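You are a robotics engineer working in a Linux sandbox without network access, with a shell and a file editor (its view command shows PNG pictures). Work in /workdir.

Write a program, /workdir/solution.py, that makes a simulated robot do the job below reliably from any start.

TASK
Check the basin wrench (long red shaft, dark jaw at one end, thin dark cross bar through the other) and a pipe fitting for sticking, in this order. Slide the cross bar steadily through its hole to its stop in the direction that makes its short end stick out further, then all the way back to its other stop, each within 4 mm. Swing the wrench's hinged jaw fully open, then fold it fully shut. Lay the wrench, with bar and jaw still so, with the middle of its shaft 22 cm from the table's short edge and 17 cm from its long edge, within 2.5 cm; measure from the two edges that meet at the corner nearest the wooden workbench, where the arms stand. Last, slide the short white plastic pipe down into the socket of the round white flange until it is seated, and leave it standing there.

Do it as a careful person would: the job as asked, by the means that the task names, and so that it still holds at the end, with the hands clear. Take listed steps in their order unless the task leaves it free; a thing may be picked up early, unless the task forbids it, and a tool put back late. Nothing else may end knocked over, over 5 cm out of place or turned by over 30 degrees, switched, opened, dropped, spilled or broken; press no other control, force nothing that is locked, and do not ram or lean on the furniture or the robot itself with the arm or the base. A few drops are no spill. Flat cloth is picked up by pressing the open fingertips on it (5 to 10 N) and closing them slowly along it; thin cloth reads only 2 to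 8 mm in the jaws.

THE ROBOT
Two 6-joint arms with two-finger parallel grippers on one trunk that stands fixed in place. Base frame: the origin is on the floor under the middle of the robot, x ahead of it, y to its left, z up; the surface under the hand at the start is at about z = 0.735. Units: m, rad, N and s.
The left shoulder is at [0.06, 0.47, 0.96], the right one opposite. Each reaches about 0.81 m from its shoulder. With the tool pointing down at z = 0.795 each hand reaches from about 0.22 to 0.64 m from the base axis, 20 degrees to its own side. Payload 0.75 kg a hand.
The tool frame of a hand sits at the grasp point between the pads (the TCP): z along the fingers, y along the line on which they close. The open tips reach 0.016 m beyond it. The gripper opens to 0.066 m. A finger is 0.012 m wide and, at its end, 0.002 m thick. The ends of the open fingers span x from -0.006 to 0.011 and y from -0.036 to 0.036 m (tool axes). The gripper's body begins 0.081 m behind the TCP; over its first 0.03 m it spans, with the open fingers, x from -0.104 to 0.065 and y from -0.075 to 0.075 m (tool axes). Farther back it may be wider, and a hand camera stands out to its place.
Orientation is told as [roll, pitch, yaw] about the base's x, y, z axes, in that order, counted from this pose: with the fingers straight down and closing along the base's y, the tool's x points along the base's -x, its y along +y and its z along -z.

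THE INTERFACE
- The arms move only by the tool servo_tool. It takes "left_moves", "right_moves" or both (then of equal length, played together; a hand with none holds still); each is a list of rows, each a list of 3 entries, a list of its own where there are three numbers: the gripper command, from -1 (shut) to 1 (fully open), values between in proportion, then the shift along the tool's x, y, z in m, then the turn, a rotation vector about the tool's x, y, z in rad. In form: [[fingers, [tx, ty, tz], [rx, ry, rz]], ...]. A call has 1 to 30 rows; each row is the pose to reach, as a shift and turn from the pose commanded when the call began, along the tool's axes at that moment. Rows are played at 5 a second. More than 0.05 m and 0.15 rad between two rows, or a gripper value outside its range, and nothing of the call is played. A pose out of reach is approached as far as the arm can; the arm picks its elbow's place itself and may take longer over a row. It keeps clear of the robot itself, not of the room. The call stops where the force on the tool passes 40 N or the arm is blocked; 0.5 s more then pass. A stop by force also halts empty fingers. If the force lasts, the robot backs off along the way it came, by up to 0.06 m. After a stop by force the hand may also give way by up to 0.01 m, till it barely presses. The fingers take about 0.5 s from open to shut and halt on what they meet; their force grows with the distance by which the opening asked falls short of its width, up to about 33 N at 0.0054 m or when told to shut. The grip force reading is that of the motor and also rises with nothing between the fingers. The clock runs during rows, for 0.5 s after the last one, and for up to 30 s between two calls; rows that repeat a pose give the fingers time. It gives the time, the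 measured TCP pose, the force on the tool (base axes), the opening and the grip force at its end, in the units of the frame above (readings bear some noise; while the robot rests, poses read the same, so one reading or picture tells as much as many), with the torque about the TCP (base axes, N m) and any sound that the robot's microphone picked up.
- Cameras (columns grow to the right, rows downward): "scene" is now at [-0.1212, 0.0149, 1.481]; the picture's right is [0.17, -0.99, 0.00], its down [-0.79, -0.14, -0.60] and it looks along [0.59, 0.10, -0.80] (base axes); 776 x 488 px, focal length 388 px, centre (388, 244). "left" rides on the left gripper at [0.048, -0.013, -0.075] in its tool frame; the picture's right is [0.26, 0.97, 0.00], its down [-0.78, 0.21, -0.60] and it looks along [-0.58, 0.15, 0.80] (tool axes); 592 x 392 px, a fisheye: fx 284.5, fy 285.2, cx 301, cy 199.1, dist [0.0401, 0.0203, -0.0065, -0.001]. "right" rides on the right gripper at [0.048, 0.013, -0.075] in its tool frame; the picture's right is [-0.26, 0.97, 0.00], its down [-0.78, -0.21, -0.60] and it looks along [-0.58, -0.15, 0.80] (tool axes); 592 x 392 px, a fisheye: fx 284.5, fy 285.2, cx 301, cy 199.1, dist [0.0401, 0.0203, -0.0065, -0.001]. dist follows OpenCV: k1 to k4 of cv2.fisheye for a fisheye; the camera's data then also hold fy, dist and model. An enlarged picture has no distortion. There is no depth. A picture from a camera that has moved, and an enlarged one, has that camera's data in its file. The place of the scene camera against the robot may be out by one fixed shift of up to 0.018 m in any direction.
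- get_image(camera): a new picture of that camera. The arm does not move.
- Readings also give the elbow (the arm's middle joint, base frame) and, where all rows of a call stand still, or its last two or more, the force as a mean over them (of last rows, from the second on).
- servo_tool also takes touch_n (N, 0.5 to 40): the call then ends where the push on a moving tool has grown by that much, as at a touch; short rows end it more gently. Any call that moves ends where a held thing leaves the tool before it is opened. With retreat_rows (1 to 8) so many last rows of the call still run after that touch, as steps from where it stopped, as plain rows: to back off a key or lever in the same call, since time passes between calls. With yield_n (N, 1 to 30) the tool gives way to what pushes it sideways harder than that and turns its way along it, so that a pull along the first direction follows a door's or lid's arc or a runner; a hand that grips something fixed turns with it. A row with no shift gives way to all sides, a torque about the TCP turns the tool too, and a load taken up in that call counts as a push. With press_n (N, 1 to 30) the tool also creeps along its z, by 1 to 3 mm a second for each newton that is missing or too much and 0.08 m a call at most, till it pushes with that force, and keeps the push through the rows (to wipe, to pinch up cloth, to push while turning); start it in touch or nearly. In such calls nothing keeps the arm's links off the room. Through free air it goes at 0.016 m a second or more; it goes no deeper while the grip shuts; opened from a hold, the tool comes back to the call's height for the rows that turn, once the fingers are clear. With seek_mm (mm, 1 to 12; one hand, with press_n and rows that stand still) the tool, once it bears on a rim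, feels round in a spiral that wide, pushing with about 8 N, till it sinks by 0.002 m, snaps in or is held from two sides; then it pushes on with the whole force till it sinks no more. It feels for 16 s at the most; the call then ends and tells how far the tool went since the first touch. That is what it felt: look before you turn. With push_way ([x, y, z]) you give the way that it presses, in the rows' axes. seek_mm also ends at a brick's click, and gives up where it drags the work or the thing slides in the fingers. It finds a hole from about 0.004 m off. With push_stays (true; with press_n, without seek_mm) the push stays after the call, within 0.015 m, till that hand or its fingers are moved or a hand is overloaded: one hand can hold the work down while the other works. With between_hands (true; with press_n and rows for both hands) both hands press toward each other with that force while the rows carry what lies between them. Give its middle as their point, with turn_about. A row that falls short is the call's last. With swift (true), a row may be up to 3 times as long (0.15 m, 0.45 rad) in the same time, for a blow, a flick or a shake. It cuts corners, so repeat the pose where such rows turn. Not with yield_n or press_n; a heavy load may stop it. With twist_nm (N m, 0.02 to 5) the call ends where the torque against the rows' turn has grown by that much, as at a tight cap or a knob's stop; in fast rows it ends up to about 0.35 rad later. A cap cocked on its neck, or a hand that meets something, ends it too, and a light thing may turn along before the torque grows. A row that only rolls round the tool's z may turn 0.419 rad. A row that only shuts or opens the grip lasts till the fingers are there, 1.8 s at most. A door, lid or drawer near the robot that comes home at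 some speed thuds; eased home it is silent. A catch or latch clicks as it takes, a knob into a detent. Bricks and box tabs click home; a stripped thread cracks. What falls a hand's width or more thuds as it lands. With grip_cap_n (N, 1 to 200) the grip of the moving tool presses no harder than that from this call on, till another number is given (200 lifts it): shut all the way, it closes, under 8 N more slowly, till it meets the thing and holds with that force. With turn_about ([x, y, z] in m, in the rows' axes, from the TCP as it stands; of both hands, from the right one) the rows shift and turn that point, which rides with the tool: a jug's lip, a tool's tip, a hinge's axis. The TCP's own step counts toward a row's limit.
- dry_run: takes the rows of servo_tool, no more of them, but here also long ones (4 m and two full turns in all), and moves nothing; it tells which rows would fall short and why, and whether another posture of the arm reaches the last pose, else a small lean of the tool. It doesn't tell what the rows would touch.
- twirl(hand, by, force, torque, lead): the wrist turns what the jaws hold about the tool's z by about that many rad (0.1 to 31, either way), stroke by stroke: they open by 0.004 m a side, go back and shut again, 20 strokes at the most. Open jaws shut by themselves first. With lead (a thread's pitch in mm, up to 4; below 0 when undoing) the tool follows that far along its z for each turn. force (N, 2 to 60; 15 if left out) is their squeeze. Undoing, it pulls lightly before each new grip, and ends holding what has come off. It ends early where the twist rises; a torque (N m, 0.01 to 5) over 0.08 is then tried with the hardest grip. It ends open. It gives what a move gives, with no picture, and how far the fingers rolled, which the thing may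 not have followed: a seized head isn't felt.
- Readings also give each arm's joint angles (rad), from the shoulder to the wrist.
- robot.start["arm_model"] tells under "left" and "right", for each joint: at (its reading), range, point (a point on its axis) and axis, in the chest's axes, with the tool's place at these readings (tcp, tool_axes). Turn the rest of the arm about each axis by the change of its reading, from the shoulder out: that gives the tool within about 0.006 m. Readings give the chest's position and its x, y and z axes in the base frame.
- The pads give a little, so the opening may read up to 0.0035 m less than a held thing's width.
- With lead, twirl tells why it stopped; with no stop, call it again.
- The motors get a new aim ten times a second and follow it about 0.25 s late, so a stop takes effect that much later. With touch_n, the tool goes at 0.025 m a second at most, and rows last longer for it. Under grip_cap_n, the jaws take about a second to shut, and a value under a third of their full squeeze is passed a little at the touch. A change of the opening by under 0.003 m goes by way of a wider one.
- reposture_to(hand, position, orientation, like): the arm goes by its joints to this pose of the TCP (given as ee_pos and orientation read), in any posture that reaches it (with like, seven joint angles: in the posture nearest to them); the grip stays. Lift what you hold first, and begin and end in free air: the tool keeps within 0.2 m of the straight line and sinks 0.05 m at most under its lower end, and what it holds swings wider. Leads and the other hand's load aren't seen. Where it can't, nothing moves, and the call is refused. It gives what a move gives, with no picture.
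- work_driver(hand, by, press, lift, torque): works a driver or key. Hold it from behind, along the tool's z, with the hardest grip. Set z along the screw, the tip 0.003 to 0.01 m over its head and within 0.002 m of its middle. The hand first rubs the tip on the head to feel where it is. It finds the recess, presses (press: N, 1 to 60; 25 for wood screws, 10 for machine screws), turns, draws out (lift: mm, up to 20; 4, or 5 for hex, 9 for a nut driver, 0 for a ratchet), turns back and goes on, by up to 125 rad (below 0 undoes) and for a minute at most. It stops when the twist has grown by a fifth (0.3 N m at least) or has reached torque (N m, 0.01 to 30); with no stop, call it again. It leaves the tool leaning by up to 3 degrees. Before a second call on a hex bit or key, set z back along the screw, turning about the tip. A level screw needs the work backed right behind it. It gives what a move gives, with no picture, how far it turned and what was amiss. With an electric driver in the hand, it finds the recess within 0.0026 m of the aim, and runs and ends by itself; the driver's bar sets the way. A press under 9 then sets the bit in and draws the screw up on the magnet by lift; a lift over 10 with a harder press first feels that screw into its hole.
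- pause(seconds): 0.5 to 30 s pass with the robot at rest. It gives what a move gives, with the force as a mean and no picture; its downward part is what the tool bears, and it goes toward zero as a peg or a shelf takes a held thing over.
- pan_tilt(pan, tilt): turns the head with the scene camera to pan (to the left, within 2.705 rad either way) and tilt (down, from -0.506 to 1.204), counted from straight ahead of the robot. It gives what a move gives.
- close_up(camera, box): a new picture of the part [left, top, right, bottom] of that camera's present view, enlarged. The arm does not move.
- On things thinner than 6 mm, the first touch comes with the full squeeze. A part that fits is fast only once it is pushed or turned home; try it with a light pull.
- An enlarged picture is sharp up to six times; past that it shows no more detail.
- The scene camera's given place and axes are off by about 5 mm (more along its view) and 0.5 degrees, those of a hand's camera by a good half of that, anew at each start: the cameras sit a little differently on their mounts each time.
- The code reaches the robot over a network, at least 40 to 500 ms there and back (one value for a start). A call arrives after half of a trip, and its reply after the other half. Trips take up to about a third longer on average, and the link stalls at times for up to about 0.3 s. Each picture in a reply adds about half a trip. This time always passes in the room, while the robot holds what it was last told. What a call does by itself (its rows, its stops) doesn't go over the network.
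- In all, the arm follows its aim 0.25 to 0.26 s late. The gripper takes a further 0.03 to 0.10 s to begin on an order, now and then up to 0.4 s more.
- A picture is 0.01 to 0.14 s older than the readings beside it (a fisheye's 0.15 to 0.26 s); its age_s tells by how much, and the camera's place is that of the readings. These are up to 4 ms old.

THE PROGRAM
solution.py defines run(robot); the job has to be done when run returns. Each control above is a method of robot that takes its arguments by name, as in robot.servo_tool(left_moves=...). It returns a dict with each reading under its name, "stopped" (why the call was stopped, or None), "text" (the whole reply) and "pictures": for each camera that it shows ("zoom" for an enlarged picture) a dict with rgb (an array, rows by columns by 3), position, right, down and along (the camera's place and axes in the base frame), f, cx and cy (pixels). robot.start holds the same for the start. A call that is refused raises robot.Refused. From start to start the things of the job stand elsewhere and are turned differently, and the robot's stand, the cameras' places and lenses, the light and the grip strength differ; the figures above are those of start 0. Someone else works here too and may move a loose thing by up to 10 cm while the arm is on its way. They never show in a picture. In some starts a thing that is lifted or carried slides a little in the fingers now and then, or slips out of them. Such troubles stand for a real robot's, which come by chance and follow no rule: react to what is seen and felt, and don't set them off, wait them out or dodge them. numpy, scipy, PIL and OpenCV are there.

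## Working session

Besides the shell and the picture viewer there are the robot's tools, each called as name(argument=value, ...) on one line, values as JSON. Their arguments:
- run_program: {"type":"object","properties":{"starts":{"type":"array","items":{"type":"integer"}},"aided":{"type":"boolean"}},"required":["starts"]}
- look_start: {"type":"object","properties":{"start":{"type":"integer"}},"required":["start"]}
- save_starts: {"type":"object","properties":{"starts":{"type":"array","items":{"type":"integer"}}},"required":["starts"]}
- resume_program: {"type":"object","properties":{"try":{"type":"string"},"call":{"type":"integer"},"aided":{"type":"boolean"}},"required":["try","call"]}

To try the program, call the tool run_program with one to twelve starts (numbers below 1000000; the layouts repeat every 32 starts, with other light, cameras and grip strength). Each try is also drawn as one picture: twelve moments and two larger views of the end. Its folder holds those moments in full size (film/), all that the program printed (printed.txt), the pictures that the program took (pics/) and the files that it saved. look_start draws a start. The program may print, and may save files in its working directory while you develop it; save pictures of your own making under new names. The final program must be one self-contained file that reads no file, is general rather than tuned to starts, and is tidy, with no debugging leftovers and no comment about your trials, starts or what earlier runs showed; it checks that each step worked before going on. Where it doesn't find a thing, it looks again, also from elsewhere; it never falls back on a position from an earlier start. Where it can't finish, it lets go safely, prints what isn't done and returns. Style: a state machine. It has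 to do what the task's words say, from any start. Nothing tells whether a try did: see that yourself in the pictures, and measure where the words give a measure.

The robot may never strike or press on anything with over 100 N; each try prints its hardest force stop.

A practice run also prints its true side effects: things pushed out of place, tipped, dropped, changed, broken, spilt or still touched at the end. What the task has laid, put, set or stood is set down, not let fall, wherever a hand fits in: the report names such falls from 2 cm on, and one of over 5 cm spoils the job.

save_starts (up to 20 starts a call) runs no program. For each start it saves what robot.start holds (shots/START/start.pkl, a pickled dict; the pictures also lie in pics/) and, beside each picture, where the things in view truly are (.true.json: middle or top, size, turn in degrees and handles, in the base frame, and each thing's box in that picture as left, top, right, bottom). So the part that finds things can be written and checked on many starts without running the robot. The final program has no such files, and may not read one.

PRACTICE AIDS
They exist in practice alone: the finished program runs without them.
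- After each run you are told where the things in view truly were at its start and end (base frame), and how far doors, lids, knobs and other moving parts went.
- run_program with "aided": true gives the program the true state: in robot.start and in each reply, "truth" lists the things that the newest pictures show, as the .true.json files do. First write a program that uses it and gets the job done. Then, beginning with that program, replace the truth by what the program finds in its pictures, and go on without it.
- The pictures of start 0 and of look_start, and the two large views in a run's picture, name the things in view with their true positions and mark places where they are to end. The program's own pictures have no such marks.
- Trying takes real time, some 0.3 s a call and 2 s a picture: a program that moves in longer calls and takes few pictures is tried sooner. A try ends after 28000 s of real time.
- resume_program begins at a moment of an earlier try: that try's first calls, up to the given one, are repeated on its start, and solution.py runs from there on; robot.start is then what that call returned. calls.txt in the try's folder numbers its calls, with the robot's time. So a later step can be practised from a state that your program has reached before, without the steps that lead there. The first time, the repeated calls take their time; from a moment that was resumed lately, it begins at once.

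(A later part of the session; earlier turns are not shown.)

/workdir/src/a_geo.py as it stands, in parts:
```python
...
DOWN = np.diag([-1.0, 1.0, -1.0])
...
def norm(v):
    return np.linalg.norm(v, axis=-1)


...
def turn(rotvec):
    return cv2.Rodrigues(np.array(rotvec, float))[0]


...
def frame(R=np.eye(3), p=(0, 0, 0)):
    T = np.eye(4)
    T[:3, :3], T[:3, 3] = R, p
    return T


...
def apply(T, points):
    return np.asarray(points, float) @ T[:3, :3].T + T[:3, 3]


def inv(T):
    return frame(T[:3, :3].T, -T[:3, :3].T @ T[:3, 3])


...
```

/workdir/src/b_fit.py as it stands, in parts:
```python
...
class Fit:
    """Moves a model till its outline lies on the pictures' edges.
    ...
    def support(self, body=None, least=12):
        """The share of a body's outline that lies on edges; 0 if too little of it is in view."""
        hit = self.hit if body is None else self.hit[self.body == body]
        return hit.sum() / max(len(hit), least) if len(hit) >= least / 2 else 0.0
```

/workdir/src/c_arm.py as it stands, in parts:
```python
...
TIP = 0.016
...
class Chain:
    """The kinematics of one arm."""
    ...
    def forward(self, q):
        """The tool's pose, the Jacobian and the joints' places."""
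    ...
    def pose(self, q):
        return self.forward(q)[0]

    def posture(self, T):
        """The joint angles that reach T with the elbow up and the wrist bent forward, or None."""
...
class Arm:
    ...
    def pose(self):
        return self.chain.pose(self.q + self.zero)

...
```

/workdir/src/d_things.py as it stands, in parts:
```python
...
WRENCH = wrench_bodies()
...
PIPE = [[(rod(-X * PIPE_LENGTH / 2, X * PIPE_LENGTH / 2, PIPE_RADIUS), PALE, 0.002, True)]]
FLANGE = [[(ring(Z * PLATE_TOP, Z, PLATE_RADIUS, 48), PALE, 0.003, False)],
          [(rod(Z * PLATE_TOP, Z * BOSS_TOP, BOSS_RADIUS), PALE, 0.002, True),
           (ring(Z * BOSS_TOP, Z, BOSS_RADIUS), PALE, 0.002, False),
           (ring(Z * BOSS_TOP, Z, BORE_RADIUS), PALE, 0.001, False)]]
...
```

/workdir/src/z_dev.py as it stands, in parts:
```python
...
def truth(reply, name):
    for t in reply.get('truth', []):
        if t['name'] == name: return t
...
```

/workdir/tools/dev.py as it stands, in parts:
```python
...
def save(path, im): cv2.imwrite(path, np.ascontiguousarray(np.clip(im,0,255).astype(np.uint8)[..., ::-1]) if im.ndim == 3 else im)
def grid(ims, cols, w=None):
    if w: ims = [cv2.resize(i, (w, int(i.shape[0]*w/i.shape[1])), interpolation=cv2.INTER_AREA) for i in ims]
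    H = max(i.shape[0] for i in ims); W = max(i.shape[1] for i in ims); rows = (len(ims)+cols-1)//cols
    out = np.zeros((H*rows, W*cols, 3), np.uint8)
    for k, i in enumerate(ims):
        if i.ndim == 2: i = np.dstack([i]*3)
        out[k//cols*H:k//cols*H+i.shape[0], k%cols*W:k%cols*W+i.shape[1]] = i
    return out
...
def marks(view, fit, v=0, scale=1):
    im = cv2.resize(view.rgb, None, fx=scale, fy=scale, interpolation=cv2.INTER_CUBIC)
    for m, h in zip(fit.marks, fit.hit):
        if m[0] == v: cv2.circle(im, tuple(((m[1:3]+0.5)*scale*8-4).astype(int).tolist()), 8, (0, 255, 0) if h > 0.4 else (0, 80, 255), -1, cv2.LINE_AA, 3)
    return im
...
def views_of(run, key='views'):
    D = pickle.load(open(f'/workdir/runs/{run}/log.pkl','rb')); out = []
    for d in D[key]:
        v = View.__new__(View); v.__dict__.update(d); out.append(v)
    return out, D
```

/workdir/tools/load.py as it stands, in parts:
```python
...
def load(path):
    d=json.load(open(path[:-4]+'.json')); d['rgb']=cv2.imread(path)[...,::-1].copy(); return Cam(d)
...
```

```bash
cd /workdir; for s in 33 54 42 37; do echo == $s; grep servo runs/018_start$s/trace.txt | tail -26 | sed -E 's/servo_tool \{\} //; s/o=\[[^]]*\] //' | cut -c1-150; done
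```

```text
== 33
34 t=60.9 left p=[0.2982, 0.0555, 0.7737] F=[8.8, -15.0, -8.6] T=[-0.12, -0.16, -0.11] w=0.0321 g=0.1 
35 t=61.8 left p=[0.3009, 0.0541, 0.776] F=[-8.6, 15.2, 2.2] T=[-0.39, -0.26, 0.0] w=0.0321 g=0.1 
36 t=63.6 left p=[0.3, 0.0537, 0.7497] F=[1.4, -3.7, 4.1] T=[0.48, 0.1, 0.01] w=0.0321 g=0.0 
37 t=64.6 left p=[0.3001, 0.0539, 0.7496] F=[3.8, -6.6, 4.9] T=[-0.03, -0.17, -0.12] w=0.0317 g=0.1 
38 t=65.6 left p=[0.2993, 0.0551, 0.7497] F=[4.5, -6.7, 3.9] T=[-0.32, -0.12, 0.0] w=0.0316 g=0.0 
39 t=67.2 left p=[0.2983, 0.0553, 0.7499] F=[0.8, -0.2, 4.0] T=[-0.51, -0.06, 0.07] w=0.0089 g=33.3 
40 t=68.5 left p=[0.2993, 0.0544, 0.7498] F=[-13.3, 21.9, 21.9] T=[-0.2, -0.29, -0.15] w=0.0089 g=33.0 
41 t=69.7 left p=[0.3013, 0.0524, 0.7496] F=[5.5, -9.8, 0.6] T=[-0.3, -0.1, 0.09] w=0.0089 g=33.3 stops so far: 1, the hardest at 40 N | stopped in ro
43 t=70.8 left p=[0.3018, 0.0521, 0.754] F=[9.2, -17.3, -13.0] T=[-0.26, -0.02, -0.01] w=0.0088 g=32.5 stops so far: 1, the hardest at 40 N
44 t=72.4 left p=[0.3023, 0.0513, 0.7591] F=[9.6, -16.7, -7.2] T=[0.42, 0.12, -0.02] w=0.0319 g=0.1 stops so far: 1, the hardest at 40 N
45 t=74.0 left p=[0.303, 0.0498, 0.8063] F=[-1.0, 1.3, -10.1] T=[-0.38, -0.25, 0.02] w=0.0319 g=0.1 stops so far: 1, the hardest at 40 N
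46 t=75.5 left p=[0.3027, 0.0497, 0.8072] F=[0.3, 2.0, -8.6] T=[-0.44, -0.12, 0.0] w=0.0659 g=0.0 stops so far: 1, the hardest at 40 N
47 t=76.9 left p=[0.3029, 0.0574, 0.8123] F=[-0.3, 1.5, -9.9] T=[-0.42, -0.13, 0.01] w=0.0659 g=0.0 stops so far: 1, the hardest at 40 N
49 t=78.9 left p=[0.303, 0.0572, 0.8135] F=[0.3, -0.8, -7.4] T=[-0.26, -0.02, -0.02] w=0.0318 g=0.1 stops so far: 1, the hardest at 40 N
50 t=80.5 left p=[0.3057, 0.0525, 0.7758] F=[-5.7, 11.2, 5.5] T=[0.5, 0.13, 0.04] w=0.0318 g=0.0 stops so far: 1, the hardest at 40 N
51 t=81.4 left p=[0.3019, 0.052, 0.7744] F=[-9.4, 16.1, 4.1] T=[-0.41, -0.17, -0.06] w=0.0318 g=0.0 stops so far: 1, the hardest at 40 N
52 t=83.2 left p=[0.303, 0.0541, 0.7497] F=[0.0, -2.3, 9.1] T=[0.41, 0.18, 0.14] w=0.032 g=0.0 stops so far: 1, the hardest at 40 N
53 t=84.2 left p=[0.3029, 0.0538, 0.7497] F=[-9.5, 19.1, 7.9] T=[-0.06, -0.13, 0.11] w=0.0324 g=0.7 stops so far: 1, the hardest at 40 N
54 t=85.2 left p=[0.3028, 0.0517, 0.7495] F=[-8.9, 19.4, 8.6] T=[-0.24, -0.14, 0.06] w=0.0324 g=1.2 stops so far: 1, the hardest at 40 N
55 t=86.8 left p=[0.3031, 0.0513, 0.7495] F=[-5.1, 14.4, 7.1] T=[0.2, 0.16, 0.14] w=0.0089 g=33.2 stops so far: 1, the hardest at 40 N
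56 t=88.1 left p=[0.3038, 0.0508, 0.7499] F=[-4.8, 8.4, 26.9] T=[0.83, 0.37, 0.13] w=0.009 g=33.6 stops so far: 1, the hardest at 40 N
57 t=90.7 left p=[0.2987, 0.055, 0.7496] F=[12.5, -16.9, -0.3] T=[0.36, 0.26, -0.03] w=0.0089 g=33.1 stops so far: 1, the hardest at 40 N
59 t=91.8 left p=[0.2984, 0.0551, 0.7495] F=[9.7, -12.9, -6.1] T=[-0.33, -0.24, -0.12] w=0.009 g=33.3 stops so far: 1, the hardest at 40 N
60 t=93.4 left p=[0.2952, 0.0547, 0.75] F=[8.4, -15.5, -5.3] T=[0.37, 0.06, -0.02] w=0.032 g=0.1 stops so far: 1, the hardest at 40 N
61 t=94.9 left p=[0.2957, 0.0522, 0.7886] F=[-0.4, 0.2, -8.8] T=[-0.46, -0.12, 0.02] w=0.032 g=0.1 stops so far: 1, the hardest at 40 N
62 t=96.5 left p=[0.2959, 0.0522, 0.7894] F=[0.0, 1.2, -8.7] T=[-0.42, -0.12, 0.01] w=0.0662 g=0.0 stops so far: 1, the hardest at 40 N
== 54
27 t=63.6 left p=[0.2855, 0.0074, 0.8131] F=[-8.1, 20.3, 1.4] T=[-0.34, -0.26, -0.07] w=0.066 g=0.1 
29 t=66.2 left p=[0.2853, 0.0069, 0.813] F=[-3.5, 9.7, 2.6] T=[0.1, 0.08, -0.02] w=0.0319 g=0.0 
30 t=68.0 left p=[0.2795, 0.0118, 0.7757] F=[0.6, -1.2, 4.1] T=[0.26, 0.21, 0.03] w=0.0319 g=0.1 
31 t=70.0 left p=[0.2796, 0.0103, 0.7513] F=[-8.7, 17.8, 7.2] T=[0.35, 0.1, -0.03] w=0.0318 g=0.0 
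32 t=71.9 left p=[0.2808, 0.0087, 0.7513] F=[-8.0, 20.8, 5.6] T=[-0.35, -0.07, -0.08] w=0.0089 g=33.3 
33 t=73.1 left p=[0.2807, 0.0088, 0.7514] F=[10.1, -21.0, -5.7] T=[0.44, 0.09, -0.24] w=0.0089 g=33.3 
34 t=78.0 left p=[0.3023, -0.0118, 0.7512] F=[-11.5, 22.8, 7.0] T=[-0.31, -0.24, -0.02] w=0.0088 g=32.8 
36 t=79.7 left p=[0.303, -0.0123, 0.7517] F=[-5.3, 10.1, -7.7] T=[-0.48, -0.16, 0.02] w=0.0088 g=33.1 
37 t=81.5 left p=[0.3036, -0.0138, 0.7535] F=[-1.3, 1.5, -6.9] T=[-0.19, -0.06, -0.02] w=0.0318 g=0.0 
38 t=83.3 left p=[0.3036, -0.013, 0.7907] F=[-2.9, 3.5, -8.2] T=[-0.39, -0.18, 0.04] w=0.0318 g=0.0 
39 t=85.2 left p=[0.304, -0.0141, 0.793] F=[-1.4, 3.3, -7.9] T=[-0.36, -0.15, 0.0] w=0.0658 g=0.0 
40 t=86.8 left p=[0.3094, -0.0138, 0.815] F=[-2.1, 3.9, -9.4] T=[-0.36, -0.17, -0.02] w=0.0658 g=0.1 
42 t=89.4 left p=[0.3099, -0.0145, 0.8171] F=[-1.2, 3.4, -7.8] T=[-0.37, -0.2, -0.01] w=0.032 g=0.1 
43 t=91.3 left p=[0.3056, -0.0133, 0.7807] F=[3.4, -4.8, 4.3] T=[0.37, 0.2, -0.04] w=0.032 g=0.1 
44 t=92.5 left p=[0.3037, -0.0113, 0.777] F=[3.4, -6.5, 4.6] T=[0.42, 0.12, -0.01] w=0.032 g=0.0 
45 t=93.8 left p=[0.3033, -0.0118, 0.7776] F=[-10.1, 19.7, 1.7] T=[-0.37, -0.18, 0.02] w=0.032 g=0.0 
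46 t=95.8 left p=[0.3036, -0.0118, 0.755] F=[3.2, -5.3, 4.8] T=[0.35, 0.27, 0.02] w=0.032 g=0.2 
47 t=97.0 left p=[0.3035, -0.0114, 0.7513] F=[6.0, -11.7, 7.4] T=[0.39, 0.27, 0.03] w=0.032 g=0.1 
48 t=98.3 left p=[0.3036, -0.0116, 0.7535] F=[-2.3, 4.4, -7.9] T=[-0.37, -0.21, -0.02] w=0.032 g=0.2 
49 t=100.1 left p=[0.3041, -0.0124, 0.7557] F=[0.5, -1.0, -1.9] T=[-0.2, 0.0, -0.07] w=0.0091 g=33.2 
50 t=101.3 left p=[0.3044, -0.0125, 0.7525] F=[6.0, -12.1, 3.4] T=[0.45, 0.16, -0.15] w=0.0091 g=32.7 
51 t=106.2 left p=[0.2807, 0.0074, 0.755] F=[12.0, -20.5, -1.8] T=[0.32, 0.22, -0.12] w=0.0091 g=33.1 
53 t=108.1 left p=[0.2803, 0.0077, 0.755] F=[5.7, -8.7, -3.2] T=[-0.47, -0.16, -0.11] w=0.0091 g=32.8 
54 t=109.9 left p=[0.2804, 0.0077, 0.7554] F=[5.4, -8.3, -8.3] T=[-0.22, -0.18, -0.07] w=0.0321 g=0.1 
55 t=111.7 left p=[0.2803, 0.0057, 0.7965] F=[-0.6, 3.2, -8.9] T=[-0.38, -0.14, 0.0] w=0.0321 g=0.1 
56 t=113.5 left p=[0.2808, 0.005, 0.7975] F=[1.8, -3.6, -7.6] T=[-0.1, 0.01, 0.01] w=0.0661 g=0.0 
== 42
41 t=75.5 left p=[0.379, 0.0432, 0.7504] F=[15.7, -21.5, -8.6] T=[-0.13, -0.26, -0.07] w=0.0321 g=0.1 
42 t=77.2 left p=[0.378, 0.0443, 0.7503] F=[15.9, -20.5, -3.4] T=[0.06, 0.06, 0.03] w=0.0089 g=33.2 
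43 t=78.5 left p=[0.3798, 0.0426, 0.7503] F=[-14.4, 18.0, 9.4] T=[0.37, 0.33, 0.06] w=0.0088 g=33.1 
44 t=82.7 left p=[0.3993, 0.0244, 0.7504] F=[-19.9, 25.4, 9.7] T=[-0.21, -0.09, 0.05] w=0.0088 g=33.0 
46 t=84.1 left p=[0.3995, 0.0242, 0.7504] F=[-17.7, 22.5, 9.3] T=[-0.13, -0.12, 0.04] w=0.0088 g=32.9 
47 t=86.6 left p=[0.3993, 0.0233, 0.7502] F=[3.0, -4.1, -0.1] T=[-0.23, -0.06, 0.01] w=0.0319 g=0.1 
48 t=88.4 left p=[0.4007, 0.0239, 0.7893] F=[-2.6, 3.3, -9.6] T=[-0.27, -0.3, -0.02] w=0.0319 g=0.0 
49 t=90.5 left p=[0.4013, 0.0234, 0.7895] F=[-3.1, 4.0, -0.8] T=[-0.34, -0.14, 0.02] w=0.0658 g=0.0 
50 t=92.1 left p=[0.3909, 0.0245, 0.8129] F=[20.0, -25.4, -6.2] T=[-0.27, -0.3, -0.01] w=0.0658 g=0.1 
52 t=94.3 left p=[0.3898, 0.025, 0.8129] F=[19.5, -25.0, -4.7] T=[0.17, 0.03, -0.05] w=0.0318 g=0.1 
53 t=96.1 left p=[0.3995, 0.0248, 0.7761] F=[-17.7, 22.0, 5.2] T=[0.29, 0.34, 0.05] w=0.0318 g=0.0 
54 t=97.2 left p=[0.4008, 0.0243, 0.7778] F=[19.1, -26.8, -7.9] T=[0.0, 0.14, 0.05] w=0.0318 g=0.1 
55 t=98.3 left p=[0.3985, 0.0263, 0.7771] F=[20.1, -27.4, -6.4] T=[0.35, 0.14, -0.01] w=0.0318 g=0.1 
56 t=100.2 left p=[0.4022, 0.0238, 0.7559] F=[-2.5, 3.9, 5.8] T=[0.32, 0.13, -0.07] w=0.0318 g=0.0 
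57 t=101.4 left p=[0.3984, 0.0285, 0.7507] F=[-10.2, 14.5, 3.7] T=[-0.4, -0.19, 0.01] w=0.0318 g=0.2 
58 t=102.5 left p=[0.3997, 0.0255, 0.7546] F=[20.0, -27.0, -7.9] T=[0.36, 0.18, 0.03] w=0.0318 g=0.0 
59 t=103.6 left p=[0.3981, 0.0266, 0.7524] F=[-15.8, 22.1, 3.4] T=[-0.27, -0.32, -0.1] w=0.0318 g=0.1 
60 t=104.7 left p=[0.3986, 0.0255, 0.7513] F=[-16.7, 22.0, 5.5] T=[0.28, 0.17, -0.02] w=0.0318 g=0.0 
61 t=105.8 left p=[0.4003, 0.0264, 0.7512] F=[-2.3, 1.4, 2.9] T=[0.3, 0.09, -0.09] w=0.0318 g=0.1 
62 t=107.6 left p=[0.3999, 0.0265, 0.7511] F=[-15.0, 18.9, 2.8] T=[-0.4, -0.24, -0.05] w=0.0088 g=32.7 
63 t=108.7 left p=[0.4003, 0.0262, 0.7503] F=[13.2, -18.5, 11.1] T=[0.46, 0.42, 0.16] w=0.0088 g=33.1 
64 t=113.7 left p=[0.3755, 0.0481, 0.751] F=[18.0, -21.4, -7.5] T=[0.24, 0.27, -0.05] w=0.0088 g=33.5 
66 t=115.1 left p=[0.3751, 0.0483, 0.751] F=[14.1, -17.4, -9.2] T=[-0.1, 0.05, -0.1] w=0.0088 g=33.3 
67 t=117.7 left p=[0.3754, 0.0485, 0.7512] F=[-2.7, 4.0, -0.2] T=[-0.35, -0.11, 0.0] w=0.0318 g=0.0 
68 t=119.4 left p=[0.3739, 0.0464, 0.7915] F=[-1.7, 4.0, -9.3] T=[-0.35, -0.22, -0.04] w=0.0318 g=0.0 
69 t=121.5 left p=[0.3743, 0.0462, 0.7919] F=[-4.6, 5.8, -0.3] T=[-0.27, -0.31, -0.05] w=0.066 g=0.1 
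== 37
29 t=56.2 right p=[0.256, -0.1382, 0.8143] F=[-4.5, -10.5, 1.9] T=[0.28, -0.11, -0.04] w=0.032 g=0.0 
30 t=57.8 right p=[0.2552, -0.1414, 0.7765] F=[1.3, 4.8, 5.3] T=[-0.4, 0.16, 0.08] w=0.032 g=0.0 
31 t=59.6 right p=[0.2558, -0.1436, 0.7511] F=[0.1, 1.2, 6.7] T=[-0.33, 0.32, -0.07] w=0.032 g=0.1 
32 t=60.5 right p=[0.2563, -0.1424, 0.7513] F=[-7.2, -11.2, 4.6] T=[0.26, -0.21, -0.03] w=0.0319 g=0.1 
33 t=62.1 right p=[0.2565, -0.1415, 0.7513] F=[-6.7, -10.4, 4.4] T=[0.36, -0.38, 0.03] w=0.0089 g=33.4 
34 t=63.3 right p=[0.2565, -0.1414, 0.7511] F=[3.1, 0.7, 20.3] T=[-0.53, 0.4, -0.22] w=0.0088 g=32.9 
35 t=67.3 right p=[0.2588, -0.1626, 0.7513] F=[6.9, 15.1, -0.5] T=[-0.41, 0.31, 0.03] w=0.0088 g=33.2 
37 t=68.4 right p=[0.2588, -0.1644, 0.7515] F=[4.4, 10.7, -5.4] T=[0.4, -0.24, -0.12] w=0.0088 g=33.1 
38 t=70.0 right p=[0.2584, -0.1663, 0.7516] F=[2.3, 5.6, -4.9] T=[0.33, -0.18, -0.05] w=0.0318 g=0.0 
39 t=71.6 right p=[0.2592, -0.1658, 0.7897] F=[-0.9, -0.7, -10.7] T=[0.34, -0.28, 0.03] w=0.0318 g=0.1 
40 t=73.2 right p=[0.2597, -0.1656, 0.7902] F=[0.7, 2.2, -9.9] T=[0.08, -0.04, -0.04] w=0.0657 g=0.0 
41 t=74.6 right p=[0.2612, -0.1622, 0.8148] F=[0.9, -0.4, -9.0] T=[0.37, -0.18, -0.05] w=0.0657 g=0.1 
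43 t=76.5 right p=[0.2617, -0.1619, 0.8154] F=[3.0, 3.6, -7.7] T=[0.0, 0.1, 0.0] w=0.0319 g=0.1 
44 t=78.1 right p=[0.2603, -0.1649, 0.7779] F=[2.9, 2.4, 5.7] T=[-0.33, 0.26, -0.03] w=0.0319 g=0.1 
45 t=79.0 right p=[0.2605, -0.1618, 0.777] F=[-6.4, -10.5, 3.4] T=[0.1, -0.13, 0.02] w=0.0319 g=0.0 
46 t=80.0 right p=[0.2602, -0.1654, 0.776] F=[7.9, 11.0, -6.1] T=[-0.32, 0.29, -0.03] w=0.0319 g=0.1 
47 t=81.0 right p=[0.2596, -0.1642, 0.7764] F=[-2.1, -4.2, -8.9] T=[0.31, -0.3, 0.14] w=0.0319 g=0.2 
48 t=82.8 right p=[0.2598, -0.1637, 0.7524] F=[0.3, 3.6, 5.8] T=[-0.38, 0.19, 0.01] w=0.0319 g=0.1 
49 t=83.8 right p=[0.2605, -0.1646, 0.7513] F=[-2.3, -2.2, 7.6] T=[-0.23, 0.25, -0.04] w=0.0318 g=0.1 
50 t=85.4 right p=[0.2617, -0.1645, 0.7512] F=[1.6, 3.4, 9.8] T=[-0.38, 0.4, 0.05] w=0.009 g=32.3 
51 t=86.6 right p=[0.2618, -0.1645, 0.7511] F=[1.2, -2.1, 22.5] T=[-0.55, 0.7, 0.11] w=0.009 g=32.6 
52 t=90.2 right p=[0.2627, -0.1431, 0.7509] F=[-6.7, -21.7, 19.4] T=[0.39, -0.18, -0.06] w=0.009 g=32.9 
54 t=91.4 right p=[0.261, -0.1385, 0.7517] F=[-0.5, -1.3, -5.6] T=[-0.42, 0.2, -0.04] w=0.009 g=32.7 
55 t=93.0 right p=[0.2613, -0.1363, 0.7524] F=[3.3, 3.8, -5.9] T=[-0.35, 0.17, 0.0] w=0.032 g=0.0 
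56 t=94.6 right p=[0.2608, -0.1355, 0.7917] F=[1.0, 0.0, -9.6] T=[0.37, -0.21, 0.0] w=0.032 g=0.1 
57 t=96.2 right p=[0.2609, -0.1343, 0.7928] F=[-0.8, -0.5, -8.6] T=[0.3, -0.29, 0.03] w=0.066 g=0.0 
```

```bash
cd /workdir; cat > scratch/v1.py <<'EOF'
import sys; sys.path.insert(0,'tools'); from dev import *
ims=[]
for s in (33,60,37):
    V,D=views_of(f'018_start{s}')
    ims+= [v.rgb for v in V[-5:]]
save('scratch/a.png', grid(ims,5,400))
ims=[]
for s in (33,60,37,50):
    V,D=views_of(f'018_start{s}','views_scene')
    ims+= [V[0].rgb, V[2].rgb]
save('scratch/b.png', grid(ims,2))
EOF
python3 scratch/v1.py
```

```text
(no output)
```

View /workdir/scratch/a.png

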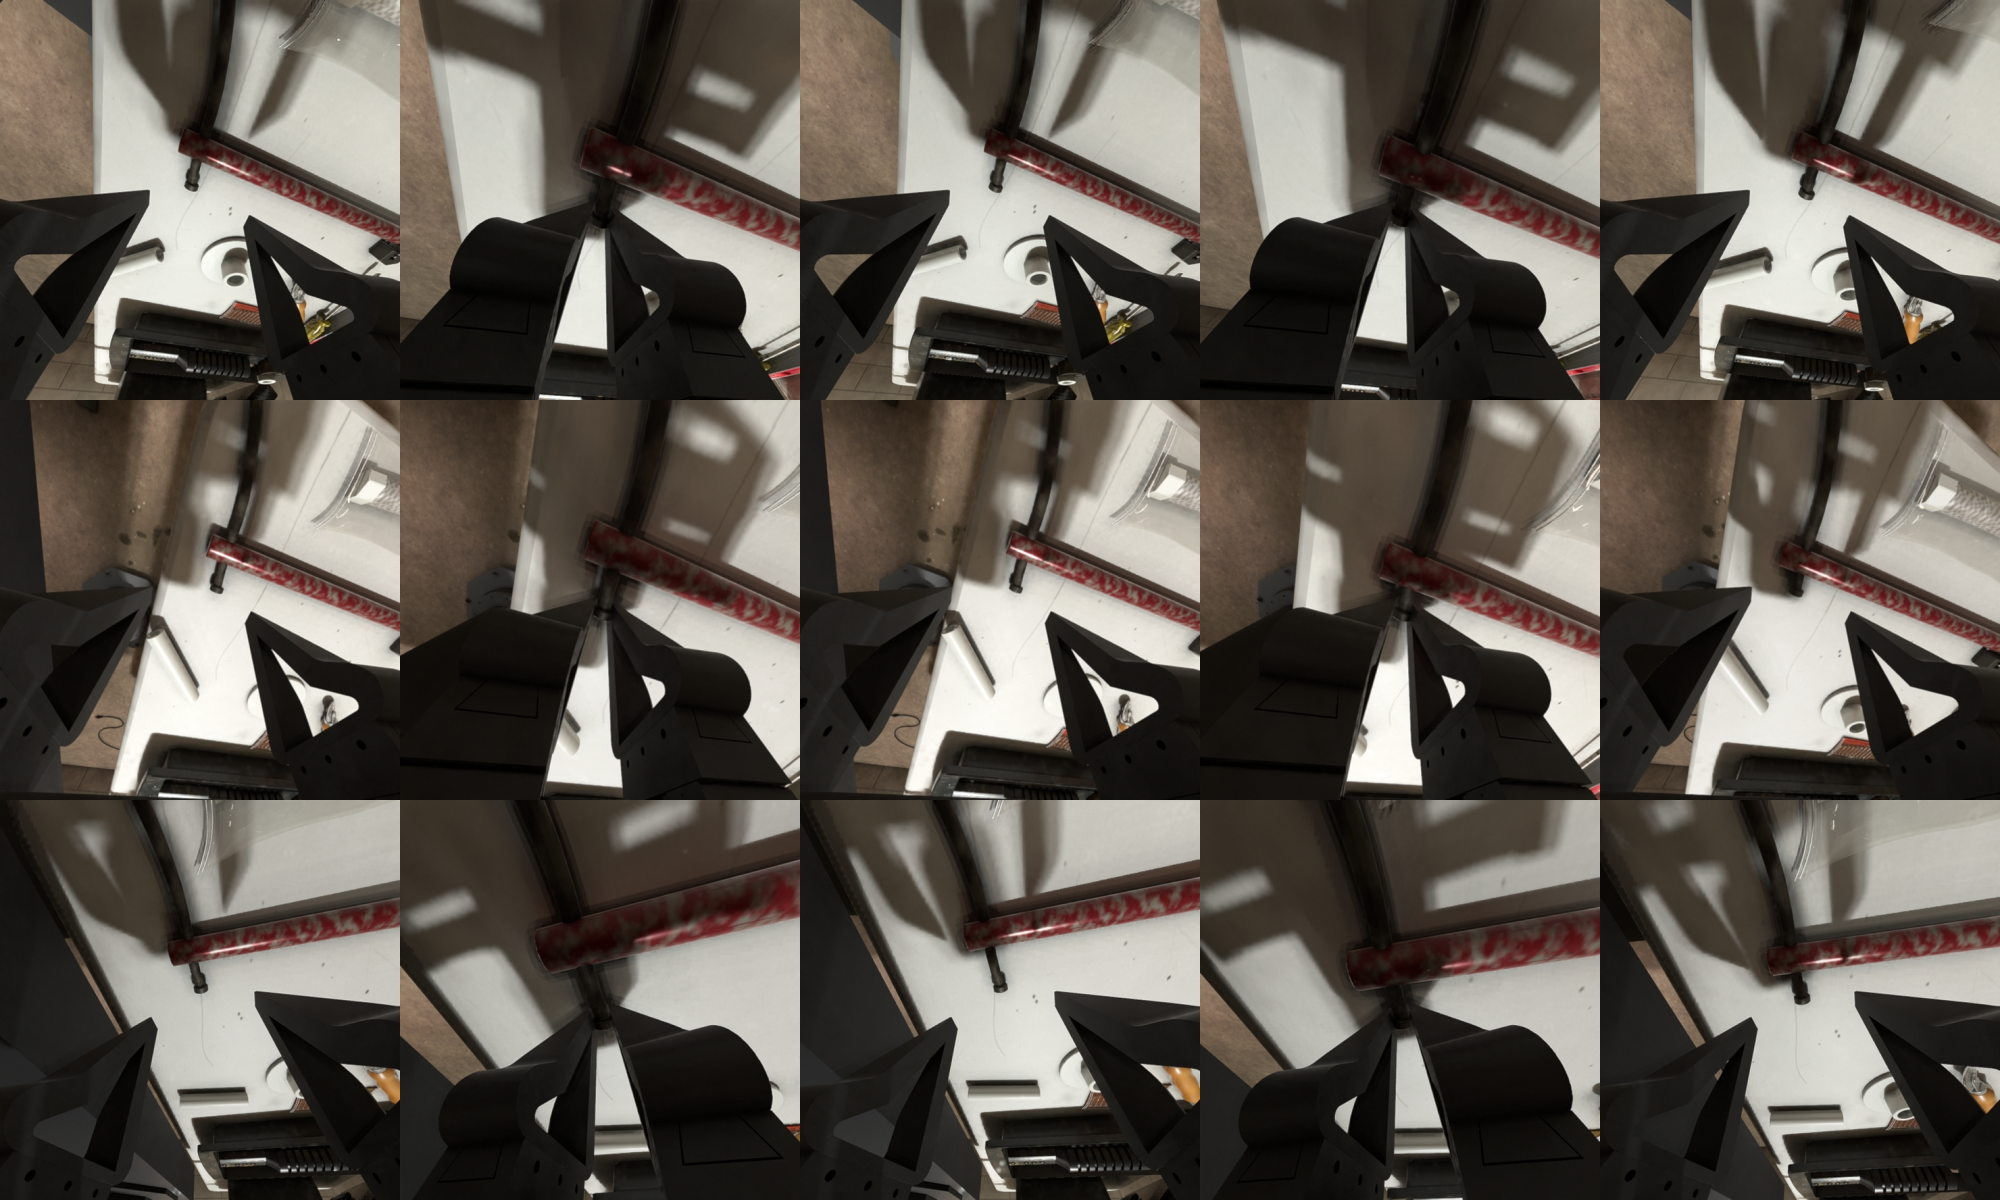

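View /workdir/scratch/b.png

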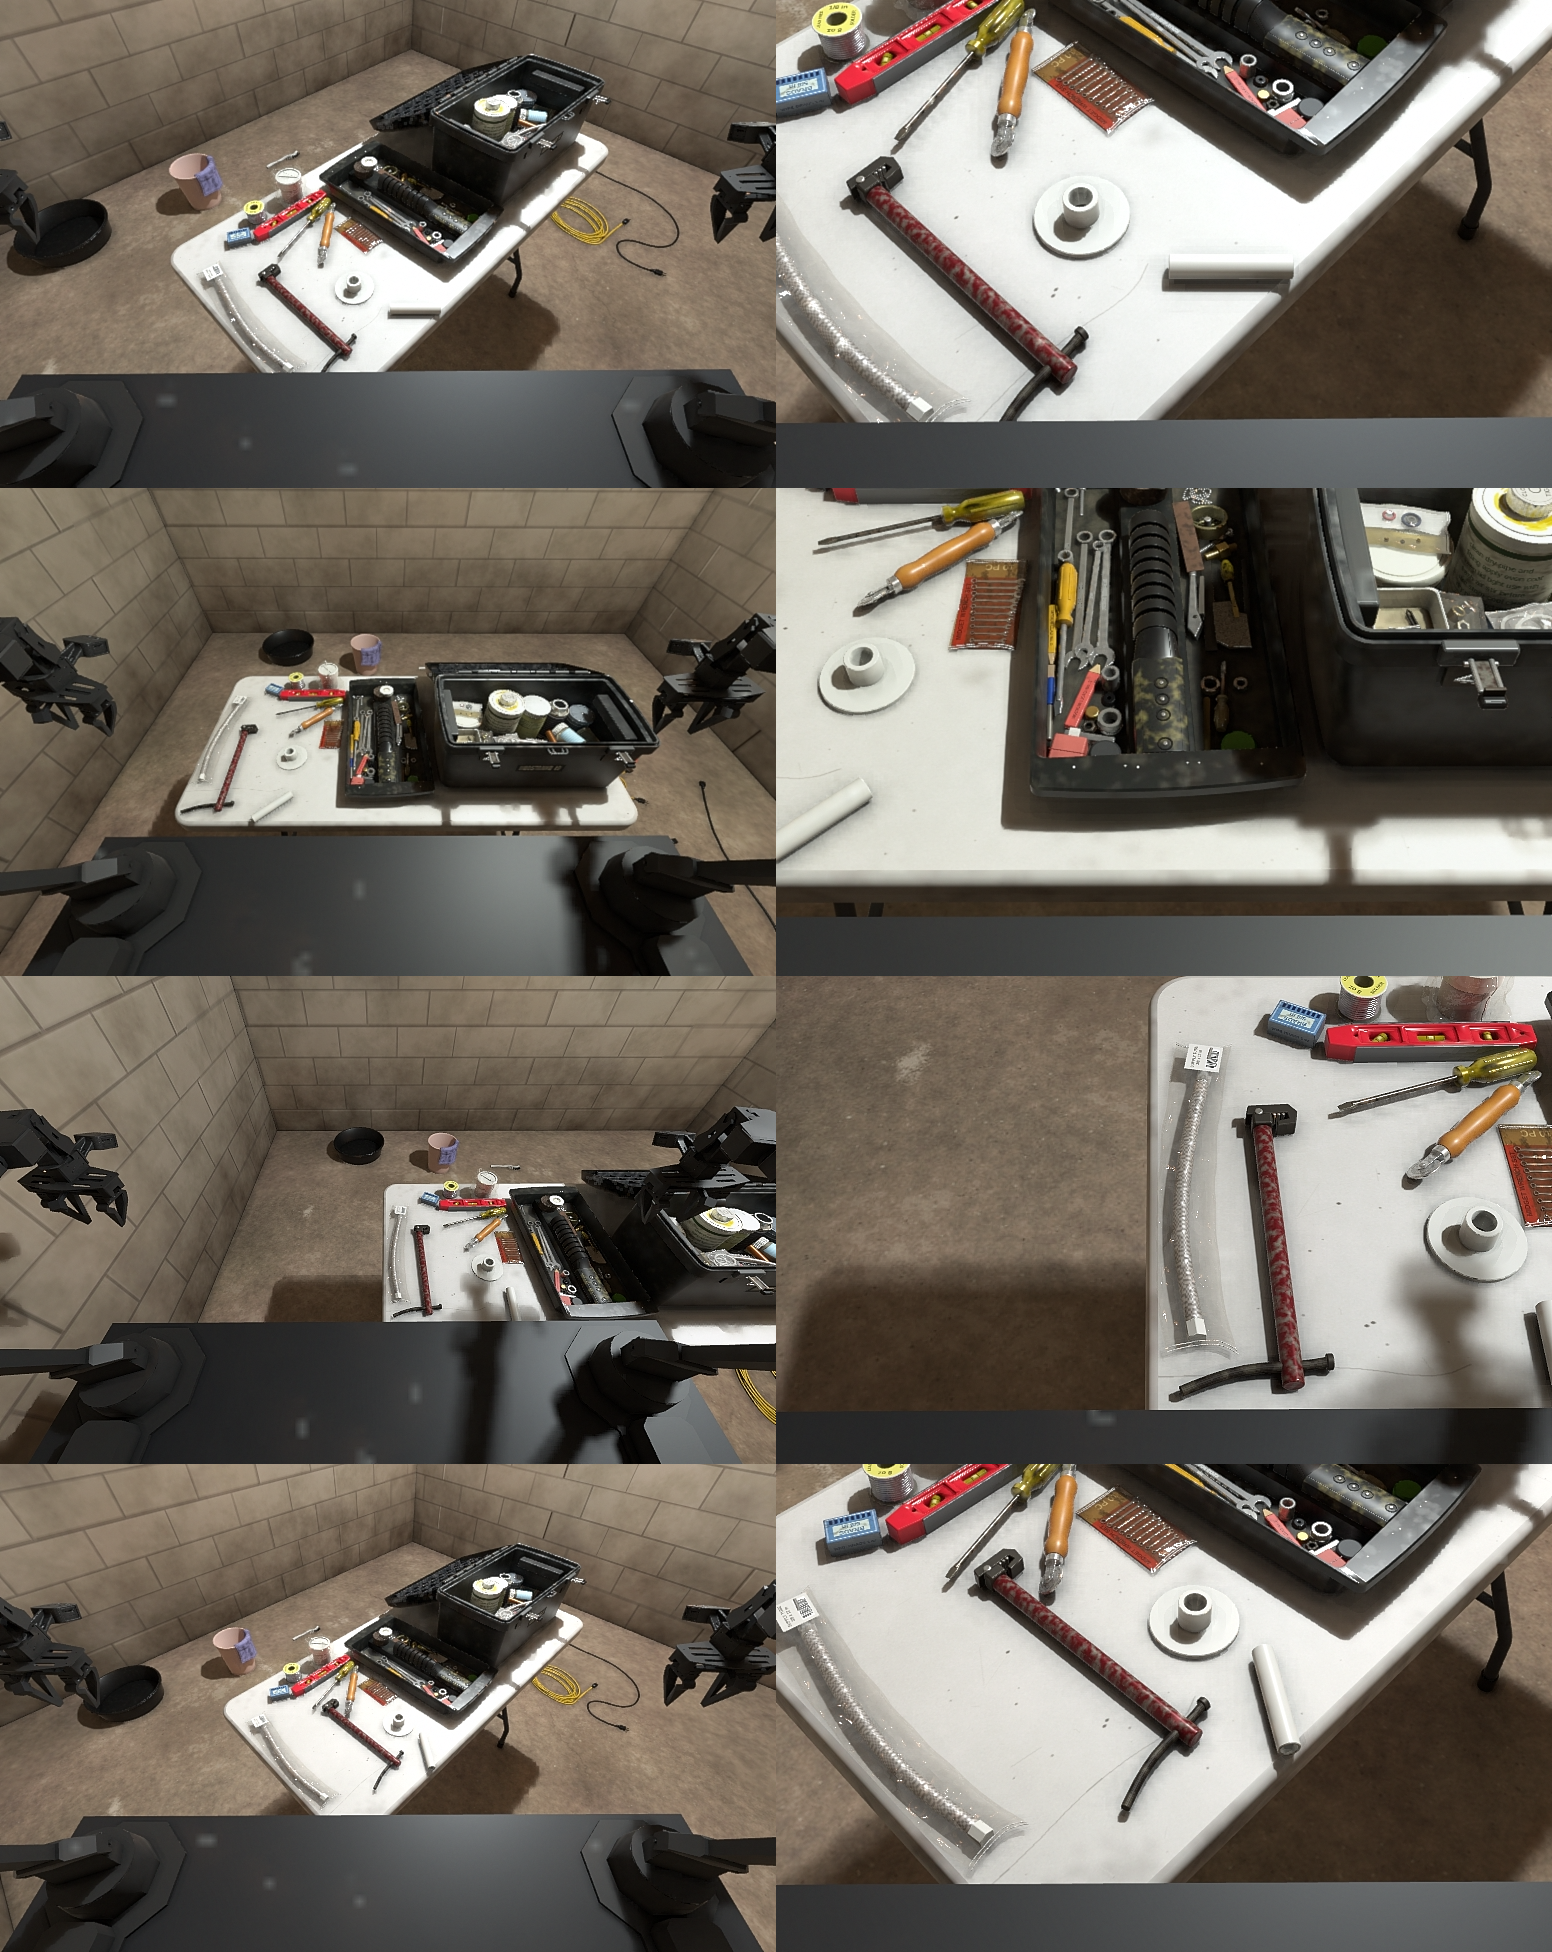

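```bash
cd /workdir; cat > scratch/fr.py <<'EOF'
import sys,re; sys.path.insert(0,'tools'); from dev import *
st=pickle.load(open('shots/0/start.pkl','rb'))
ch={s:Chain(st['arm_model'][s], frame(p=st['chest position'])) for s in ('left','right')}
for run in sorted(glob.glob('runs/01[4-9]*/trace.txt')):
    rows={'left':[], 'right':[]}
    for l in open(run):
        m=re.search(r'servo_tool .* (left|right) p=(\[.*?\]) o=(\[.*?\]) F=(\[.*?\]) T=(\[.*?\])',l)
        if not m: continue
        s=m[1]; p,o,F,T=(np.array(eval(m[i])) for i in (2,3,4,5))
        if p[2]<0.77: continue
        q=ch[s].posture(frame(Rotation.from_euler('xyz',o).as_matrix()@DOWN,p))
        if q is None: continue
        J=ch[s].forward(q)[1]; rows[s].append(np.r_[J.T@np.r_[F,T], q[2], norm(F)])
    for s,r in rows.items():
        if len(r)>10:
            r=np.array(r); print(run[5:16],s,len(r),'lo',np.percentile(r[:,:6],3,0).round(2),'hi',np.percentile(r[:,:6],97,0).round(2), 'maxF',r[r[:,7].argmax(),6:].round(2))
c=ch['left']
tau=np.array([0.6,3.9,3.0,0.3,0.35,0.15])
import itertools
for r in (0.3,0.4,0.45,0.5,0.53,0.55,0.57):
  out=[]
  for lean in (0,-0.2,-0.4,-0.8,-1.2):
    T=frame(turn(Y*lean)@DOWN,(0.06+r,0.47,0.755)); q=c.posture(T)
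    if q is None: out.append(None); continue
    Ji=np.linalg.inv(c.forward(q)[1]).T[:3]
    out.append((round(float(q[2]),2), round(max(norm(Ji@(tau*s)) for s in itertools.product((-1,1),repeat=6)))))
  print(r,out)
EOF
python3 scratch/fr.py
```

```text
014_start14 right 17 lo [-1.38 -3.32 -1.93 -0.56 -1.97 -0.08] hi [0.74 5.38 4.25 0.56 1.85 0.08] maxF [ 1.91 18.82]
016_start25 right 24 lo [-1.33 -3.95 -4.69 -0.64 -2.98 -0.12] hi [1.81 4.77 4.94 0.39 2.99 0.06] maxF [ 1.61 20.28]
018_start33 left 25 lo [-0.93 -0.27 -4.95 -0.43 -3.58 -0.1 ] hi [1.21 4.57 5.69 0.34 3.34 0.09] maxF [ 1.51 19.46]
018_start37 right 22 lo [-1.4  -2.38 -4.6  -0.48 -2.88 -0.13] hi [0.94 3.65 5.24 0.55 3.46 0.07] maxF [ 1.24 20.84]
018_start42 left 26 lo [-1.12 -2.   -7.87 -0.42 -6.62 -0.06] hi [1.61 5.33 7.42 0.48 5.2  0.13] maxF [ 0.93 34.58]
018_start50 right 22 lo [-1.75 -1.97 -6.81 -0.59 -5.1  -0.09] hi [2.4  4.87 6.91 0.28 5.75 0.08] maxF [ 0.47 35.34]
018_start54 left 21 lo [-0.99 -3.13 -4.72 -0.46 -2.91 -0.06] hi [1.18 5.   6.44 0.44 3.96 0.08] maxF [ 1.15 22.2 ]
018_start60 left 21 lo [-1.01 -1.85 -5.03 -0.54 -3.13 -0.08] hi [1.16 3.09 5.26 0.55 2.76 0.06] maxF [ 2.38 17.77]
0.3 [(2.3, 23), (2.45, 24), (2.58, 26), (2.77, 30), (2.75, 30)]
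0.4 [(1.9, 24), (2.06, 23), (2.21, 24), (2.43, 24), (2.48, 24)]
0.45 [(1.66, 26), (1.85, 25), (2.01, 24), (2.25, 23), (2.32, 23)]
0.5 [(1.4, 31), (1.61, 27), (1.79, 25), (2.05, 23), (2.14, 23)]
0.53 [(1.21, 35), (1.45, 30), (1.65, 27), (1.93, 24), (2.03, 23)]
0.55 [(1.06, 41), (1.33, 32), (1.55, 28), (1.84, 25), (1.95, 24)]
0.57 [(0.89, 50), (1.21, 36), (1.44, 30), (1.75, 26), (1.87, 24)]
```

```bash
cd /workdir; cat > scratch/fr.py <<'EOF'
import sys,re; sys.path.insert(0,'tools'); from dev import *
st=pickle.load(open('shots/0/start.pkl','rb'))
ch={s:Chain(st['arm_model'][s], frame(p=st['chest position'])) for s in ('left','right')}
R=[]
for run in sorted(glob.glob('runs/01[1-9]*/trace.txt')):
    for l in open(run):
        m=re.search(r'servo_tool .* (left|right) p=(\[.*?\]) o=(\[.*?\]) F=(\[.*?\]) T=(\[.*?\])',l)
        if not m: continue
        s=m[1]; p,o,F,T=(np.array(eval(m[i])) for i in (2,3,4,5))
        if p[2]<0.77: continue
        q=ch[s].posture(frame(Rotation.from_euler('xyz',o).as_matrix()@DOWN,p))
        if q is None: continue
        P,J,pts=ch[s].forward(q)
        Jw=np.cross(J[3:,:3].T, pts[4]-pts[:3]).T
        R.append(np.r_[q[2], norm(F), J[:3,:3].T@F, Jw.T@F, J[3:,3:].T@T, q[4]])
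R=np.array(R)
for a in np.arange(0.3,2.8,0.2):
    r=R[(R[:,0]>=a)&(R[:,0]<a+0.2)]
    if len(r): print(round(a,1),len(r),r[:,1].max().round(1), np.abs(r[:,2:11]).max(0).round(2), r[r[:,1].argmax(),11].round(2))
EOF
python3 scratch/fr.py; grep -h stopped runs/018_start60/trace.txt | cut -c1-260 | head
```

```text
0.3 2 35.3 [2.69 4.42 6.99 0.84 2.16 0.59 0.14 0.41 0.07] 1.57
0.5 1 30.8 [1.76 4.18 6.97 0.22 1.42 1.37 0.14 0.41 0.07] 1.76
0.7 4 27.8 [2.35 6.1  6.86 0.13 5.34 3.12 0.12 0.4  0.02] 1.23
0.9 10 34.6 [2.75 3.65 8.45 0.61 5.19 2.38 0.13 0.44 0.09] 1.26
1.1 41 29.4 [1.9  5.89 7.81 0.92 5.43 3.11 0.13 0.49 0.11] 0.97
1.3 34 22.8 [2.   5.26 6.86 1.19 4.81 2.83 0.14 0.51 0.1 ] 0.7
1.5 39 20.3 [1.71 5.59 6.6  0.8  4.88 2.73 0.16 0.47 0.14] 0.69
1.7 31 18.9 [2.13 5.1  6.12 0.92 4.57 2.98 0.14 0.5  0.12] 0.72
1.9 51 18.8 [2.37 5.15 5.69 0.8  3.95 3.27 0.16 0.5  0.15] 0.79
2.1 15 17.2 [1.43 1.77 5.48 1.09 3.17 2.64 0.14 0.5  0.12] 0.44
2.3 20 17.8 [2.02 3.62 5.46 0.7  3.61 2.87 0.12 0.53 0.09] 0.79
36 servo_tool {} t=69.3 left p=[0.3075, 0.4115, 0.7536] o=[-0.038, 0.18, -1.236] F=[-6.3, 1.3, 0.8] T=[-0.19, -0.4, -0.11] w=0.0288 g=0.0 stops so far: 1, the hardest at 49 N | stopped in row 1 (left hand): the force on the tool passed its limit at 49 N (the r
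37 servo_tool {} t=71.1 left p=[0.3078, 0.4115, 0.7527] o=[-0.038, 0.178, -1.211] F=[-3.9, 1.8, 1.9] T=[-0.38, -0.4, -0.01] w=0.0088 g=33.5 stops so far: 2, the hardest at 49 N | stopped in row 3 (left hand): the force on the tool passed its limit at 40 N (the
38 servo_tool {} t=73.1 left p=[0.3093, 0.4089, 0.7528] o=[-0.037, 0.182, -1.216] F=[-0.7, -2.4, 1.4] T=[-0.19, -0.25, -0.16] w=0.0087 g=32.7 stops so far: 3, the hardest at 49 N | stopped in row 6 (left hand): the force on the tool passed its limit at 40 N (t
52 servo_tool {} t=94.4 left p=[0.3094, 0.4084, 0.7532] o=[-0.049, 0.185, -1.199] F=[-4.0, -0.6, 7.0] T=[-0.11, -0.55, -0.03] w=0.0316 g=0.0 stops so far: 4, the hardest at 49 N | stopped in row 2 (left hand): the force on the tool passed its limit at 44 N (th
54 servo_tool {} t=98.0 left p=[0.3116, 0.4089, 0.7529] o=[-0.039, 0.181, -1.201] F=[-4.5, 1.2, 2.2] T=[-0.35, -0.46, -0.16] w=0.0089 g=33.0 stops so far: 5, the hardest at 49 N | stopped in row 3 (left hand): the force on the tool passed its limit at 48 N (th
```

```bash
cd /workdir; cat > scratch/tz.py <<'EOF'
import sys,re; sys.path.insert(0,'tools'); from dev import *
st=pickle.load(open('shots/0/start.pkl','rb'))
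ch={s:Chain(st['arm_model'][s], frame(p=st['chest position'])) for s in ('left','right')}
for s in (33,37,60,50,54,42):
    run=f'018_start{s}'; V,D=views_of(run); c=ch[D['side']]; zs=[]
    for l in open(f'runs/{run}/trace.txt'):
        m=re.search(r'servo_tool .* (left|right) p=(\[.*?\]) o=(\[.*?\]) F=(\[.*?\]) T=(\[.*?\]) w=(\S+)',l)
        if not m: continue
        p,o=(np.array(eval(m[i])) for i in (2,3)); w=float(m[6])
        if p[2]>0.76 or w>0.012: continue
        q=c.posture(frame(Rotation.from_euler('xyz',o).as_matrix()@DOWN,p)); T=c.pose(q+D['zero'])
        zs.append(apply(T,[(x,y,TIP) for x in (-0.0012,0.0086) for y in (-w/2,w/2)])[:,2].min())
    w=truth({'truth':D['truth']},'basin wrench'); x=[*w['centre'][:2],0.746,np.radians(w['yaw']),0.008,0]
    fs=[Fit(V[:8],WRENCH,wrench_poses,np.array(x)+[a,b,0,0,0,0],[.01,.01,.004,.03,.003,.05],(0.012,0.008,0.004,0.002)) for a,b in ((0,0),(.008,0),(-.008,0),(0,.008),(0,-.008))]
    f=max(fs,key=lambda f:f.support())
    o=[]
    for n,B,P,g in (('socket flange',FLANGE,flange_poses,lambda t:[*t['centre'][:2],0.735]),('white pipe stub',PIPE,pipe_poses,lambda t:[*t['centre'][:2],0.7457,np.radians(t['yaw'])])):
        t=truth({'truth':D['truth']},n); g=np.array(g(t)); g0=g.copy(); g[:2]+=(f.x-x)[:2]
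        ff=Fit(V[:8],B,P,g,[.01,.01,.004,.05][:len(g)],(0.008,0.004,0.002,0.001)); o.append(((ff.x-g0)[:3]*1000).round(1)); o.append(round(ff.support(),2))
    print(s,'tip z',((np.sort(zs)[:5]-0.735)*1000).round(1),'wrench',((f.x-x)*1000).round(1),round(f.support(),2),*o)
EOF
python3 scratch/tz.py
```

```text
33 tip z [0.2 0.4 0.4 0.6 0.8] wrench [  1.3  -8.4  -3.2 -11.5  -4.5 -26.9] 0.63 [ -1.8 -10.   -0.8] 0.73 [-3.9 -8.8 -0.3] 0.93
37 tip z [0.1 0.3 0.3 0.3 0.4] wrench [ -0.1  -3.3  -2.3   1.   -0.8 -18.1] 0.67 [-2.2 -2.7  0. ] 0.8 [-4.  -1.1  0.7] 0.88
60 tip z [0.6 0.6 0.7 0.8 1.1] wrench [  8.6  10.   -2.6  26.6  -1.  184.6] 0.45 [17.6 10.5 -0.8] 0.79 [10.7  6.2 -6.9] 0.57
50 tip z [0.7 0.8 0.9 0.9 0.9] wrench [-4.3  2.6 -1.9  9.3 -0.7 -6.4] 0.69 [-4.2  2.8 -0.5] 0.84 [-5.1  2.1  0.2] 0.89
54 tip z [-0.   0.   0.1  0.5  1.2] wrench [ -2.2  -0.3  -3.8  10.6  -4.6 -12. ] 0.6 [-3.3 -0.9 -1.7] 0.7 [-4.9  2.2  1.8] 0.98
42 tip z [0.7 0.7 0.8 0.9 0.9] wrench [ 10.2  -0.5  -2.6   7.   -1.4 -32.6] 0.6 [8.3 0.2 0.9] 0.67 [10.1  3.9  3.6] 0.92
```

```bash
cd /workdir; cat > scratch/v2.py <<'EOF'
import sys; sys.path.insert(0,'tools'); from dev import *
ims=[]
for s,k,x in ((54,8,[0.342,0.121,0.744,46,0.008]),(54,10,[0.344,0.117,0.744,49,0.03]),(33,8,[0.353,0.162,0.744,46,0.008]),(60,8,[0.427,0.442,0.744,1,0.008]),(42,10,[0.435,0.146,0.744,48,0.03]),(50,8,[0.449,0.064,0.744,46,0.008])):
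    V,D=views_of(f'018_start{s}'); x=np.r_[x,0]; x[3]=np.radians(x[3]); v=V[k]
    fs=[Fit([v],WRENCH,wrench_poses,x+[a,b,0,0,0,0],[.01,.01,0,.03,.003,0],(0.012,0.008,0.004,0.002)) for a,b in ((0,0),(.008,0),(-.008,0),(0,.008),(0,-.008))]
    f=max(fs,key=lambda f:f.support()); print(s,k,[(round(float(g.support()),2),round(float(g.x[4]),4)) for g in fs], f.support(0),f.support(1))
    ims.append(marks(v,f)[:400,60:560])
save('scratch/a.png', grid([cv2.resize(i,None,fx=1.3,fy=1.3) for i in ims],3))
EOF
python3 scratch/v2.py
```

```text
54 8 [(0.5, 0.0067), (0.51, 0.0054), (0.5, 0.0066), (0.5, 0.0067), (0.51, 0.0054)] 0.3832881 0.81428987
54 10 [(0.57, 0.0266), (0.56, 0.0261), (0.56, 0.0261), (0.56, 0.0261), (0.56, 0.0262)] 0.41603854 0.834848
33 8 [(0.54, 0.0078), (0.54, 0.0078), (0.49, 0.0036), (0.21, 0.0106), (0.54, 0.0078)] 0.37100753 0.774477
60 8 [(0.31, 0.0065), (0.48, 0.0043), (0.28, 0.0178), (0.32, 0.0064), (0.17, 0.0107)] 0.41954443 0.540627
42 10 [(0.56, 0.0295), (0.57, 0.0296), (0.36, 0.0277), (0.54, 0.025), (0.56, 0.0295)] 0.40123123 0.75830984
50 8 [(0.69, 0.0072), (0.69, 0.0072), (0.69, 0.0072), (0.69, 0.0073), (0.69, 0.0072)] 0.54298466 0.82623297
```

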